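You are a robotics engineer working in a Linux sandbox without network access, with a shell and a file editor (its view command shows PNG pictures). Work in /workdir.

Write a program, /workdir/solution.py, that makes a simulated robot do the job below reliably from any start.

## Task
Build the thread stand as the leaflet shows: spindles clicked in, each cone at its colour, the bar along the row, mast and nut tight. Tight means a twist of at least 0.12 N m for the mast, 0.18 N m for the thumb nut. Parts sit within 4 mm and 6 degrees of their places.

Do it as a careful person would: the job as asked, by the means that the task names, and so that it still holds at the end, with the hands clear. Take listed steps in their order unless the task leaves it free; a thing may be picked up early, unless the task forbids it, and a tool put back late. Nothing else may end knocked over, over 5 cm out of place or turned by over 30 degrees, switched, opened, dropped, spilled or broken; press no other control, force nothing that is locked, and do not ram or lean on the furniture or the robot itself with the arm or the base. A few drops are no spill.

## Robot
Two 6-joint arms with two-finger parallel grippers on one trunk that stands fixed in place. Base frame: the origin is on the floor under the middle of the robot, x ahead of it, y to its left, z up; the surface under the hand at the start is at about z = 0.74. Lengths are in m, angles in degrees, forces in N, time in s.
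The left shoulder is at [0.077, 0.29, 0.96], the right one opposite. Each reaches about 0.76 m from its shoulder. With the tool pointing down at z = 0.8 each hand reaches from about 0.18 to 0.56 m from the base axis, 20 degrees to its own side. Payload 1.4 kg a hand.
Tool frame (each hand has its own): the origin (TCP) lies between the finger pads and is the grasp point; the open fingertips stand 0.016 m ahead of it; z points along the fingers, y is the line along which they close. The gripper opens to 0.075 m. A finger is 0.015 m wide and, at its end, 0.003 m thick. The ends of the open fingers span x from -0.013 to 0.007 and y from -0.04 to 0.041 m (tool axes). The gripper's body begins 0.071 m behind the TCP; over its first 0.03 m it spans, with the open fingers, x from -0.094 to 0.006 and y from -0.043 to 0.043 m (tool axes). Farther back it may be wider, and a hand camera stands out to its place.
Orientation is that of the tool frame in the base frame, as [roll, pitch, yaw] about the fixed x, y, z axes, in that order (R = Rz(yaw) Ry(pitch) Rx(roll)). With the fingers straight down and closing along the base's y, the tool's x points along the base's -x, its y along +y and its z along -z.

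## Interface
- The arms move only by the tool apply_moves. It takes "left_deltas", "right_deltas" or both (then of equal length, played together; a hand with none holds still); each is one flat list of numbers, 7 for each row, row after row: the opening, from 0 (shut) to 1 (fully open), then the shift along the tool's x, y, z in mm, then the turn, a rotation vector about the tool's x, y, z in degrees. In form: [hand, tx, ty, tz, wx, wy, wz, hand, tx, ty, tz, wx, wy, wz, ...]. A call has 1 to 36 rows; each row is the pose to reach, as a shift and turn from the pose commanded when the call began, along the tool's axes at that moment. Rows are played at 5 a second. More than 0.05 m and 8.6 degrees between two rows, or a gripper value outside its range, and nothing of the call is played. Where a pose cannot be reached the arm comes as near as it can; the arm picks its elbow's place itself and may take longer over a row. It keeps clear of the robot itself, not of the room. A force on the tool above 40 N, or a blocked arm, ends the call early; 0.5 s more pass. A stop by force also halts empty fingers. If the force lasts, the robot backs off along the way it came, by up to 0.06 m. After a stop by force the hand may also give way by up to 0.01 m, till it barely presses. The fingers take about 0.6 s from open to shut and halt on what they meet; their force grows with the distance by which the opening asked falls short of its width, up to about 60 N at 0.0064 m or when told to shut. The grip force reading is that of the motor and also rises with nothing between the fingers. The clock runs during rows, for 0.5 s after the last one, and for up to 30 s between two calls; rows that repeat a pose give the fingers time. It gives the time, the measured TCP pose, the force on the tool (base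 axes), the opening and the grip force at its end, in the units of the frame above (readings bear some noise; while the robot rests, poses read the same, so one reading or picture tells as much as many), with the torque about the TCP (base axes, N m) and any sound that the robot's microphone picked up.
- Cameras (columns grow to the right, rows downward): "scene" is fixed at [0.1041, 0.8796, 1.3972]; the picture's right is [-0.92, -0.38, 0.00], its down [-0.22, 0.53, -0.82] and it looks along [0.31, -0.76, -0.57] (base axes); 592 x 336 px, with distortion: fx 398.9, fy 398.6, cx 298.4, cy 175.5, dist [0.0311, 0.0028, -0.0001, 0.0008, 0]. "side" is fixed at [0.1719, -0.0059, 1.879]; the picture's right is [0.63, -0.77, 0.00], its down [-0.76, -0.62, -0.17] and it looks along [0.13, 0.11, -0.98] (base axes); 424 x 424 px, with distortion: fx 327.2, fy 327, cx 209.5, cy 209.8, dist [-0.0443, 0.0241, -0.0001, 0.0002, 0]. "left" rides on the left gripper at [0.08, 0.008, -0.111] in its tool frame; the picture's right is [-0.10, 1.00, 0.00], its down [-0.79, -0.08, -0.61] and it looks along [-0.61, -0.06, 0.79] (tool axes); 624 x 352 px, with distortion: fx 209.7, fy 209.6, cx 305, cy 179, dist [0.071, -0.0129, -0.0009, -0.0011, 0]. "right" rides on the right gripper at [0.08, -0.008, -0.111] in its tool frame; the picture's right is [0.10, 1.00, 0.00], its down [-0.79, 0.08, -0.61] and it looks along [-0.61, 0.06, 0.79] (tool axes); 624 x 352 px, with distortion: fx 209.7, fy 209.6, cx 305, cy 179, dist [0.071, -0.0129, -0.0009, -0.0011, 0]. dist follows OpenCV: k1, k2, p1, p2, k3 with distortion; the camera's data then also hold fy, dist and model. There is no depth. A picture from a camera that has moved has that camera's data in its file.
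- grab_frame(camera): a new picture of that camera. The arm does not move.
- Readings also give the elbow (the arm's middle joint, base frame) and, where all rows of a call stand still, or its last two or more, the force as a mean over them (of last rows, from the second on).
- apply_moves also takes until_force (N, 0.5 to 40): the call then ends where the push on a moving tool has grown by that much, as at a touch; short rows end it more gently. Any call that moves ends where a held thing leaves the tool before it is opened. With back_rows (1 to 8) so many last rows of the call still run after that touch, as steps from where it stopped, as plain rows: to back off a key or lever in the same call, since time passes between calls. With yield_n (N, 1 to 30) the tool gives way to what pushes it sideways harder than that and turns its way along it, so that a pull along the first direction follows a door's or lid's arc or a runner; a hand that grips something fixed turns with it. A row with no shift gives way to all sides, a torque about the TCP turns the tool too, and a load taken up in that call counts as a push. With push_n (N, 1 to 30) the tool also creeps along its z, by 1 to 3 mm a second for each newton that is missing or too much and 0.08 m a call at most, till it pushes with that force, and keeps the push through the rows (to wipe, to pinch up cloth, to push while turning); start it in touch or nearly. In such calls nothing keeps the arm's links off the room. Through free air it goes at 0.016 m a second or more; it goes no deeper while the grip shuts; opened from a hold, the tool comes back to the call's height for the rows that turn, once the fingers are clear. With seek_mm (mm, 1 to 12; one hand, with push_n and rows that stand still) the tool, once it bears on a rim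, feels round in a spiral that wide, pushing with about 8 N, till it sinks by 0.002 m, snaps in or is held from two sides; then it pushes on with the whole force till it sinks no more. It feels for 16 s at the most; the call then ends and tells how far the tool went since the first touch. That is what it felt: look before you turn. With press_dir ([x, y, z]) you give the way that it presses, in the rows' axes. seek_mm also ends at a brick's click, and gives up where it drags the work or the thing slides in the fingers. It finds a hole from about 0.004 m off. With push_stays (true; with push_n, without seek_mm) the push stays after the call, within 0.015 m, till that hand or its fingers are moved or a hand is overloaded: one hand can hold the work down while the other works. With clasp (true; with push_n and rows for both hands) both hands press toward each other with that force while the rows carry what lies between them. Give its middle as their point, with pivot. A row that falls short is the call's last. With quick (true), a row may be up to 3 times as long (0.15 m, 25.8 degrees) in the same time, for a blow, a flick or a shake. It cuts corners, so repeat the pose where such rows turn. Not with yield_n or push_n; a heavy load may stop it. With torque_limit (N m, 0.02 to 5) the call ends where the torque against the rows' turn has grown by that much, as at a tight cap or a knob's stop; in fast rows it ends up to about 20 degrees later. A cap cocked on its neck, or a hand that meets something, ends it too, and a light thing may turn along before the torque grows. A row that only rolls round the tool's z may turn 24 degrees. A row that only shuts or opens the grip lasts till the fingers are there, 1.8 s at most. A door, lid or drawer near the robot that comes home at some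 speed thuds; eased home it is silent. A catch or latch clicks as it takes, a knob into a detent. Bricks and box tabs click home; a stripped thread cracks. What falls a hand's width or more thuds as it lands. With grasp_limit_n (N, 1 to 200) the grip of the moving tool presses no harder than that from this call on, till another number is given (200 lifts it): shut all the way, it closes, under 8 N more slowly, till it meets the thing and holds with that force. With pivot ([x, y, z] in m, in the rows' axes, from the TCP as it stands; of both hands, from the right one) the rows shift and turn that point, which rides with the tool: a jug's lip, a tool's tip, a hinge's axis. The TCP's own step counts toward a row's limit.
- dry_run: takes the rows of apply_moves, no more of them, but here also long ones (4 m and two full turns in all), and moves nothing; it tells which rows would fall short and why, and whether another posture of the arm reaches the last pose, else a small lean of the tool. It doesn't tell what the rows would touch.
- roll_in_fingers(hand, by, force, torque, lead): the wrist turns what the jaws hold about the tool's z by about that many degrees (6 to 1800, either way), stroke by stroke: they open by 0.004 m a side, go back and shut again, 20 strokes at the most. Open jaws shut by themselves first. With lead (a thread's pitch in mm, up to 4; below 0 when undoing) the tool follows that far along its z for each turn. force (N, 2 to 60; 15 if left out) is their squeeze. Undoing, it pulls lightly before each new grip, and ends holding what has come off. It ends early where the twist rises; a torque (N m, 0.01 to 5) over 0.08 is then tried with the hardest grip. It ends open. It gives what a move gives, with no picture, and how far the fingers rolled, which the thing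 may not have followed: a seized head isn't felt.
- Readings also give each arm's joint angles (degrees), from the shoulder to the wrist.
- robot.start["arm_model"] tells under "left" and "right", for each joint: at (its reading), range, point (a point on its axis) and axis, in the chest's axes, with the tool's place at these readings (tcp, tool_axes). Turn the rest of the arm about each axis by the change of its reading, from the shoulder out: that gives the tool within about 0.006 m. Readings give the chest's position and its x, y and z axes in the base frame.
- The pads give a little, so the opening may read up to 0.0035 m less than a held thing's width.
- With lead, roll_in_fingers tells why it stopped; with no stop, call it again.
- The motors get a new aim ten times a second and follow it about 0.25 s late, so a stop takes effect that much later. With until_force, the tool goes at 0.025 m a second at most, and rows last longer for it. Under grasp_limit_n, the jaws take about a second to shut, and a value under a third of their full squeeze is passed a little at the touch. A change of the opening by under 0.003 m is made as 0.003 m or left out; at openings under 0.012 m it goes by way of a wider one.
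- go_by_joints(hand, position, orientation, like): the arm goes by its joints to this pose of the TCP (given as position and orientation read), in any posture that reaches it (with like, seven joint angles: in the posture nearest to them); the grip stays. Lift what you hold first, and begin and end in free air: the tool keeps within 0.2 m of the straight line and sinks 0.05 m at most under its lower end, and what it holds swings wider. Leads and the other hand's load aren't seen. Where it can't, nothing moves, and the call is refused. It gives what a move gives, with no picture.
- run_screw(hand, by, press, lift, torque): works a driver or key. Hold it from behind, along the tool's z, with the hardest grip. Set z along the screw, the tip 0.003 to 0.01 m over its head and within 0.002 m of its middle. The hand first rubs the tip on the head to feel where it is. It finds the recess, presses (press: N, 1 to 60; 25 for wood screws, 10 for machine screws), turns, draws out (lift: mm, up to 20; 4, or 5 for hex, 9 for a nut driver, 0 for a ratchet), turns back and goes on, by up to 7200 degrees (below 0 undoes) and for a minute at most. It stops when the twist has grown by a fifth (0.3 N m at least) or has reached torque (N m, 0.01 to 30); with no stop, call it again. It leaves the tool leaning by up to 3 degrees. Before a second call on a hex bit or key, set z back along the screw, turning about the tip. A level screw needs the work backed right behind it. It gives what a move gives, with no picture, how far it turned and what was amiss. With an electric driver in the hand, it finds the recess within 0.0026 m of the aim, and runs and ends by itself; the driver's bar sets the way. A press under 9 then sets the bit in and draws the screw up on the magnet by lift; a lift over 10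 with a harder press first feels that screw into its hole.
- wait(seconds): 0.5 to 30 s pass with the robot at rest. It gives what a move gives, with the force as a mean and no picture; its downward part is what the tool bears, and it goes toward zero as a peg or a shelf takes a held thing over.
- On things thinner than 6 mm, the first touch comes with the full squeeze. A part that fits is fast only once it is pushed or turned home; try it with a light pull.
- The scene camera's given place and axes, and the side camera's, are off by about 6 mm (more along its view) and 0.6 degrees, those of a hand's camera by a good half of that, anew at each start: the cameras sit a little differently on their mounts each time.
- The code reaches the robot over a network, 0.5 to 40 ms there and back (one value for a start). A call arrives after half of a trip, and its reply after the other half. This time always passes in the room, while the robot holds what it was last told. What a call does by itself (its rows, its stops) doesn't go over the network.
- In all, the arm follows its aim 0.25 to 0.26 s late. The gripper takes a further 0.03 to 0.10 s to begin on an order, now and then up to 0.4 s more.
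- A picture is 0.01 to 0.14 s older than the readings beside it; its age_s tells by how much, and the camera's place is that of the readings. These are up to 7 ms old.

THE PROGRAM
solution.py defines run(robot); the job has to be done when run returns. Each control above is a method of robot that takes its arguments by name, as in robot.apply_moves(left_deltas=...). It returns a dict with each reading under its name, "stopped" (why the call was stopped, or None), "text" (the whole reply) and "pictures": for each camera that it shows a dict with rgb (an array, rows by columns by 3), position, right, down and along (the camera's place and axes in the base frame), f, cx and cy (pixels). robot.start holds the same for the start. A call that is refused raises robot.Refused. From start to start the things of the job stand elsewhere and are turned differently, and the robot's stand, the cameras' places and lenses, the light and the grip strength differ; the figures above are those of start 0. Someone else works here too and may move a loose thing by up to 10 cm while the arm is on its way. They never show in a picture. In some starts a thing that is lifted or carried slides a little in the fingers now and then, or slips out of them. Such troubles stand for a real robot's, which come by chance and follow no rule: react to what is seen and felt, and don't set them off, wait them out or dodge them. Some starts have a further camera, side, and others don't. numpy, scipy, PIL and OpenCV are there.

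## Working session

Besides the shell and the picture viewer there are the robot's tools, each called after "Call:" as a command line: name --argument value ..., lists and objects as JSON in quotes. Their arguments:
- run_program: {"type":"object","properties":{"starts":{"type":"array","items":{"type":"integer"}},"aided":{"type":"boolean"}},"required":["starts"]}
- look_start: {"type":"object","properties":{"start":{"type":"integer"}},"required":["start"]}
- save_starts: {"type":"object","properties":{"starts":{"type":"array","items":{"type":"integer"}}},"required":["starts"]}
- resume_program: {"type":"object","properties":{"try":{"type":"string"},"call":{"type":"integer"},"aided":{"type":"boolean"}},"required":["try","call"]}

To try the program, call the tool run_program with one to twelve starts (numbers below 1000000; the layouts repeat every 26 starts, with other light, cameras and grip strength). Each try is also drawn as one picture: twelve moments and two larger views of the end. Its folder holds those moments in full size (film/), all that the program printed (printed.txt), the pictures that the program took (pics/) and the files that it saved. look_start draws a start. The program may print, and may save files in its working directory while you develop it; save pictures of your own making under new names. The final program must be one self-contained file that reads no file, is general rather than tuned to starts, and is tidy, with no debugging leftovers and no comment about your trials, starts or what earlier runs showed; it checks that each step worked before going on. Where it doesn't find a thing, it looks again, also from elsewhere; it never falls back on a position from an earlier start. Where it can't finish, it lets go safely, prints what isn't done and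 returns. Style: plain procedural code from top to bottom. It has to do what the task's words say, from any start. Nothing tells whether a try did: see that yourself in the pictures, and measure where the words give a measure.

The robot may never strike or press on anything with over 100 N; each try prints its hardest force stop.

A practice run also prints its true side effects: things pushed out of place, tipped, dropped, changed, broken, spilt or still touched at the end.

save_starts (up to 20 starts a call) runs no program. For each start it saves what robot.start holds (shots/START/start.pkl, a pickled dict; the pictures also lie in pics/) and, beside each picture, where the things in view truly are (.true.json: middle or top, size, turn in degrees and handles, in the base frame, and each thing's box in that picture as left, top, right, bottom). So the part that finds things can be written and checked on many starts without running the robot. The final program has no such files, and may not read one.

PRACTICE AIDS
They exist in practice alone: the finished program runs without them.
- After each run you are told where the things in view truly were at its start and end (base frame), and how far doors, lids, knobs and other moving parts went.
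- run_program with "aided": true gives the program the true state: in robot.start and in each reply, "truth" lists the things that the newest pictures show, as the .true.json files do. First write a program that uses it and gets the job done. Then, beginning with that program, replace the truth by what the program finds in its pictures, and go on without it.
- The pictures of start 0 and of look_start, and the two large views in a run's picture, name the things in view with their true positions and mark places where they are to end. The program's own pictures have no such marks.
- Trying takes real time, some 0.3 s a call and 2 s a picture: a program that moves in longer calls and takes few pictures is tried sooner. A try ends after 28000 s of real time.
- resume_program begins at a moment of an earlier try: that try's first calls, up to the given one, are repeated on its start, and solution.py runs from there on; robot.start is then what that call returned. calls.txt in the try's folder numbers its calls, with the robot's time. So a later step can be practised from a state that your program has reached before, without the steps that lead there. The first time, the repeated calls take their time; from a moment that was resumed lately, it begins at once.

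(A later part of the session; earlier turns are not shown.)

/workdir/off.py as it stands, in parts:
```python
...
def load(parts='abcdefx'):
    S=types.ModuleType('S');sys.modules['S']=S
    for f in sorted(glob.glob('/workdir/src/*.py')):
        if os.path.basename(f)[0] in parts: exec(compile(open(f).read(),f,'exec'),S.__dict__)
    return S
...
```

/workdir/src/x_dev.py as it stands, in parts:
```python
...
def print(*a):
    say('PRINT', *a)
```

View /workdir/v/a.png

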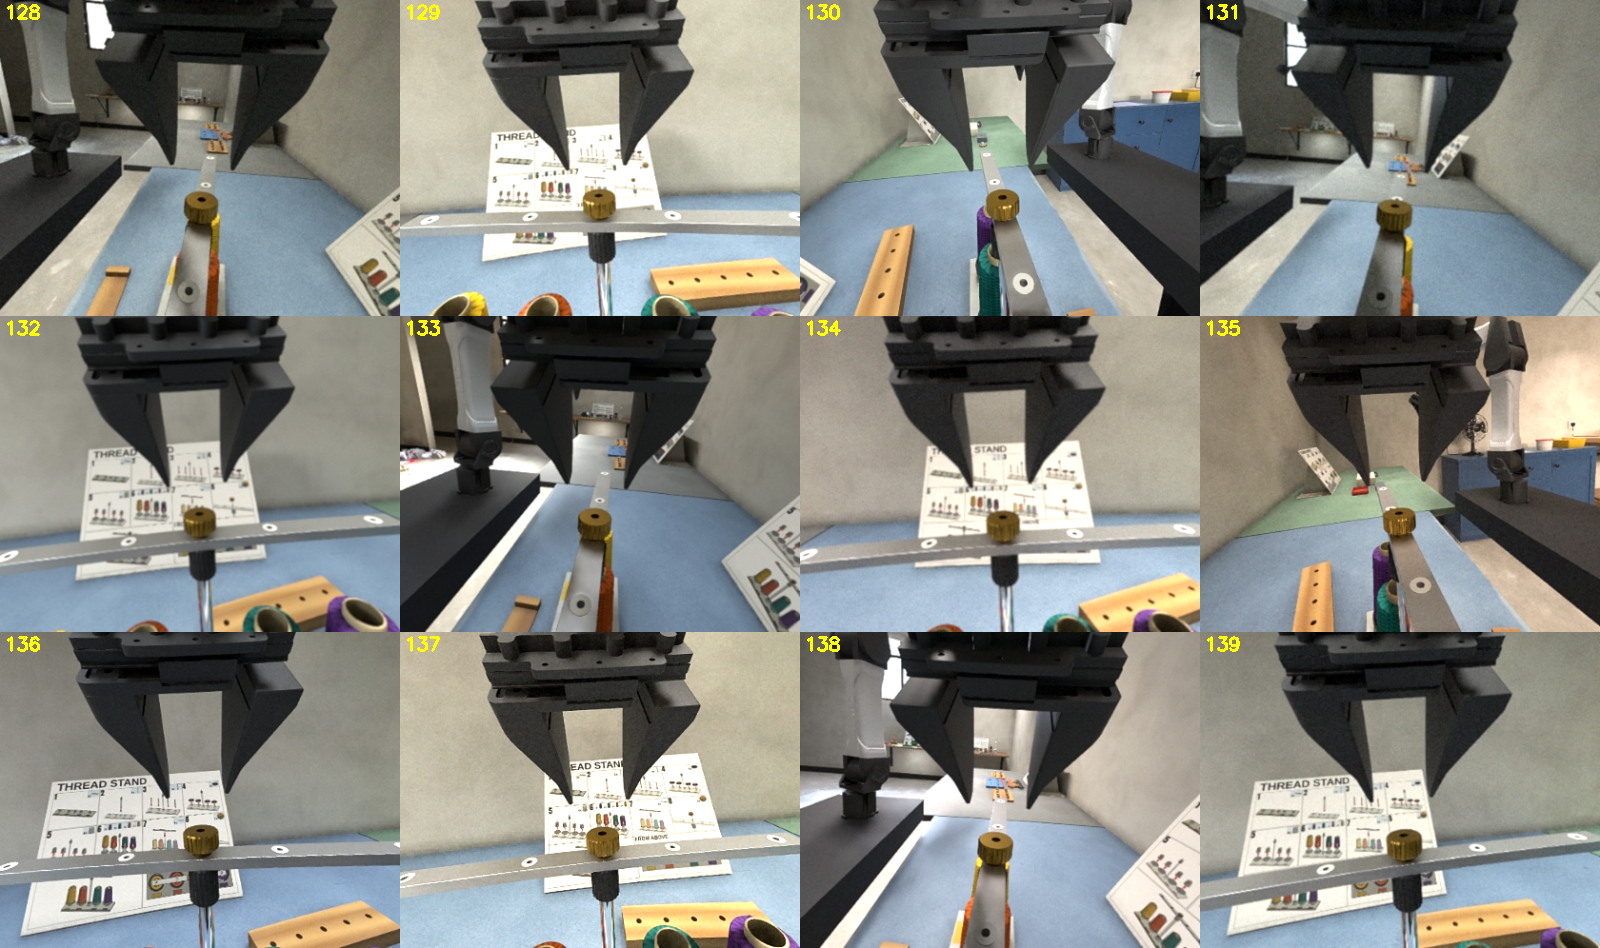

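```bash
cd /workdir; python3 - <<'EOF'
import cv2,glob,numpy as np,os,json
rows=[]
for s in (128,130,131,134,137):
    d='runs/057_start%d'%s
    fs=sorted((p for p in glob.glob(d+'/pics/*.png') if not os.path.basename(p).startswith('000')),key=lambda p:int(os.path.basename(p).split('_')[0]))
    P=np.array([json.load(open(f[:-4]+'.json'))['position'] for f in fs])
    arm=np.array([('left' in f) for f in fs])
    step=np.linalg.norm(np.diff(P,axis=0),axis=1)
    c=[i for i in range(30,len(fs)-10) if (P[i:i+9,2]>1.02).all() and arm[i:i+4].all() and (step[i:i+8]>0.04).all()]
    starts=[i for i in c if i-1 not in c and i-2 not in c]
    print(s,len(fs),starts)
    if not starts: continue
    i=starts[-1]
    r=[]
    for k in (i-2,i-1,i+2,i+3):
        im=cv2.resize(np.clip(cv2.imread(fs[k])[::-1,::-1]*1.3,0,255).astype(np.uint8),(400,226));cv2.putText(im,'%d %s'%(s,os.path.basename(fs[k])),(4,18),0,0.5,(0,255,255),1);r.append(im)
    rows.append(np.hstack(r))
cv2.imwrite('v/c.png',np.vstack(rows))
EOF
```

```text
128 471 [156, 218, 258, 380]
130 349 [228]
131 416 [249]
134 333 []
137 402 [256]
```

View /workdir/v/c.png

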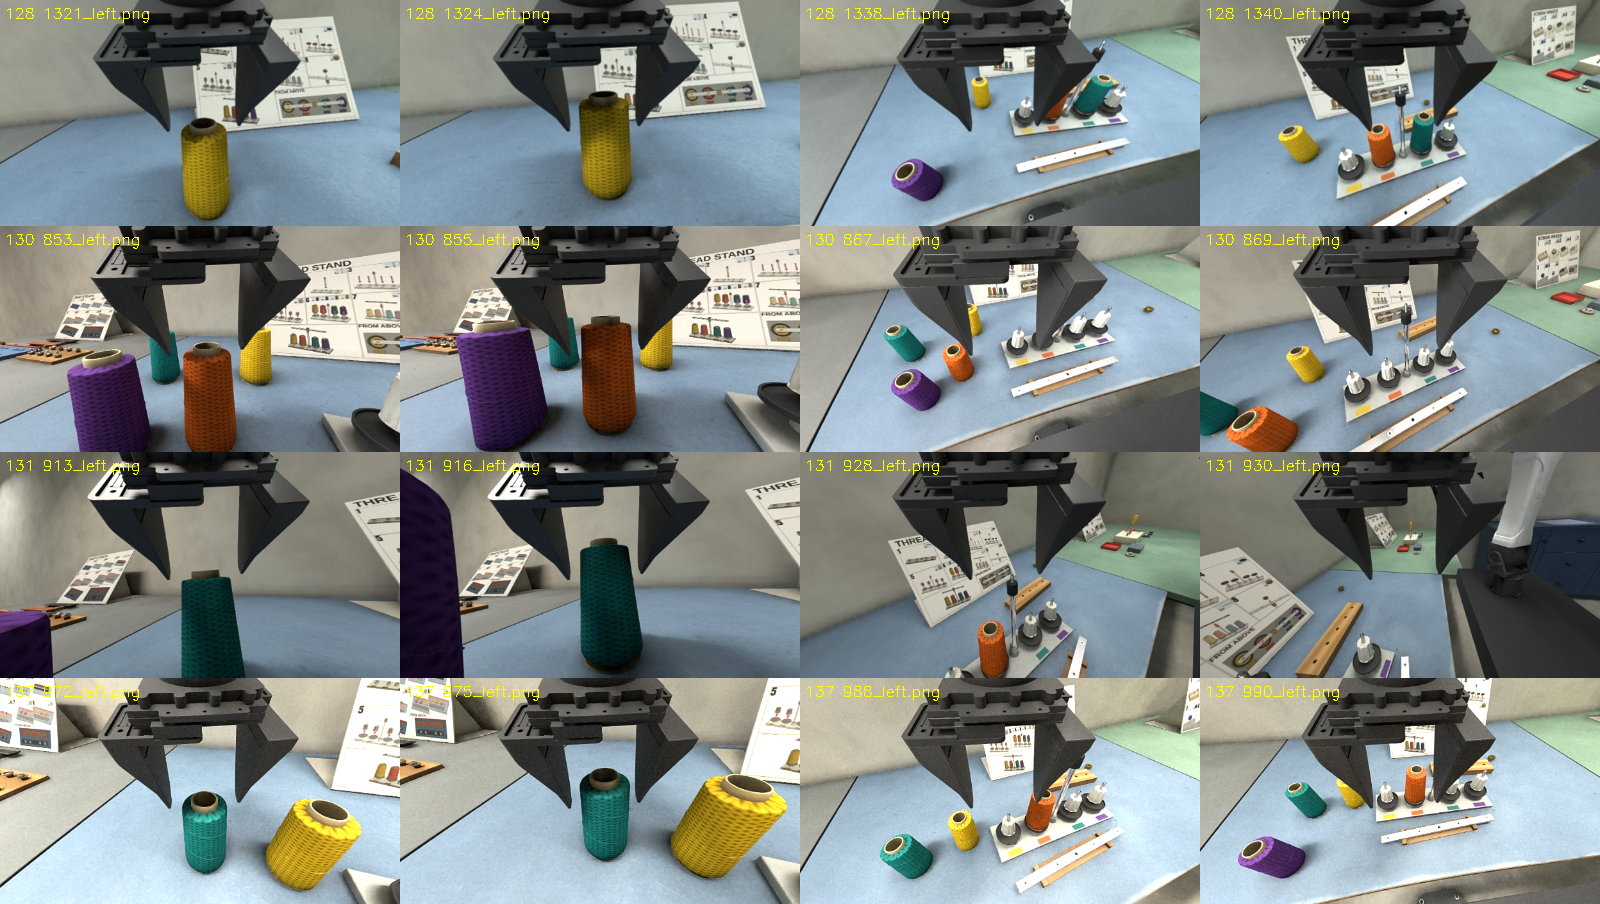

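```bash
cd /workdir && md5sum solution.py old/final_057.py && wc -l solution.py && python3 -m py_compile solution.py && echo compiled && grep -nE "open\(|pickle|imread|imwrite|np\.load|np\.save|truth|DEV|TODO" solution.py | head -20; grep -nE "^import|^from" solution.py; ls
```

```text
f5480ecc8fc2ad810e9f0bf772109418  solution.py
f5480ecc8fc2ad810e9f0bf772109418  old/final_057.py
2562 solution.py
compiled
7:from functools import lru_cache, reduce
8:from types import SimpleNamespace
10:import cv2
11:import numpy as np
12:from scipy.ndimage import gaussian_filter, map_coordinates
13:from scipy.optimize import linear_sum_assignment
14:from scipy.sparse.csgraph import dijkstra
15:from scipy.spatial import ConvexHull, cKDTree
16:from scipy.spatial.transform import Rotation
__pycache__
an1.py
an2.py
an3.py
basefit.py
brief.sh
build.py
cal2.py
calfit.py
cam.py
carve.py
col1.py
crop.py
e1.py
e10.py
e11.py
e12.py
e13.py
e14.py
e15.py
e2.py
e3.py
e4.py
e5.py
e6.py
e7.py
e8.py
e9.py
e_1.py
e_2.py
e_3.py
e_4.py
e_5.py
e_tmp.py
fake.py
fall.py
fing.pkl
fing.py
hull0.npy
hull1.npy
kin.py
lay.py
lg.sh
lib0.py
lib1.py
lint.py
m_drop.py
m_fall.py
m_tmp.py
meas.py
mk.py
models.pkl
mon.sh
mont.py
off.py
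old
p1.py
p2.py
p3.py
p4.py
p5.py
pics
plan.py
play.py
plot.py
rp.py
runs
shots
show.py
solution.py
src
start0
stiff.py
t1.py
t10.py
t11.py
t2.py
t3.py
t4.py
t5.py
t5a.txt
t6.py
t7.py
t8.py
t9.py
t_s.py
t_survey.py
u1.py
u10.py
u11.py
u12.py
u13.py
u14.py
u15.py
u16.py
u17.py
u18.py
u19.py
u2.py
u20.py
u21.py
u22.py
u23.py
u3.py
u4.py
u5.py
u6.py
u7.py
u8.py
u9.py
v
w1.py
w10.py
w11.py
w12.py
w13.py
w14.py
w15.py
w16.py
w17.py
w18.py
w19.py
w2.py
w20.py
w21.py
w22.py
w23.py
w24.py
w25.py
w26.py
w27.py
w2_043_start16.pkl
w2_043_start19.pkl
w2a.txt
w2b.txt
w3.py
w4.py
w5.py
w6.py
w7.py
w8.py
w9.py
```

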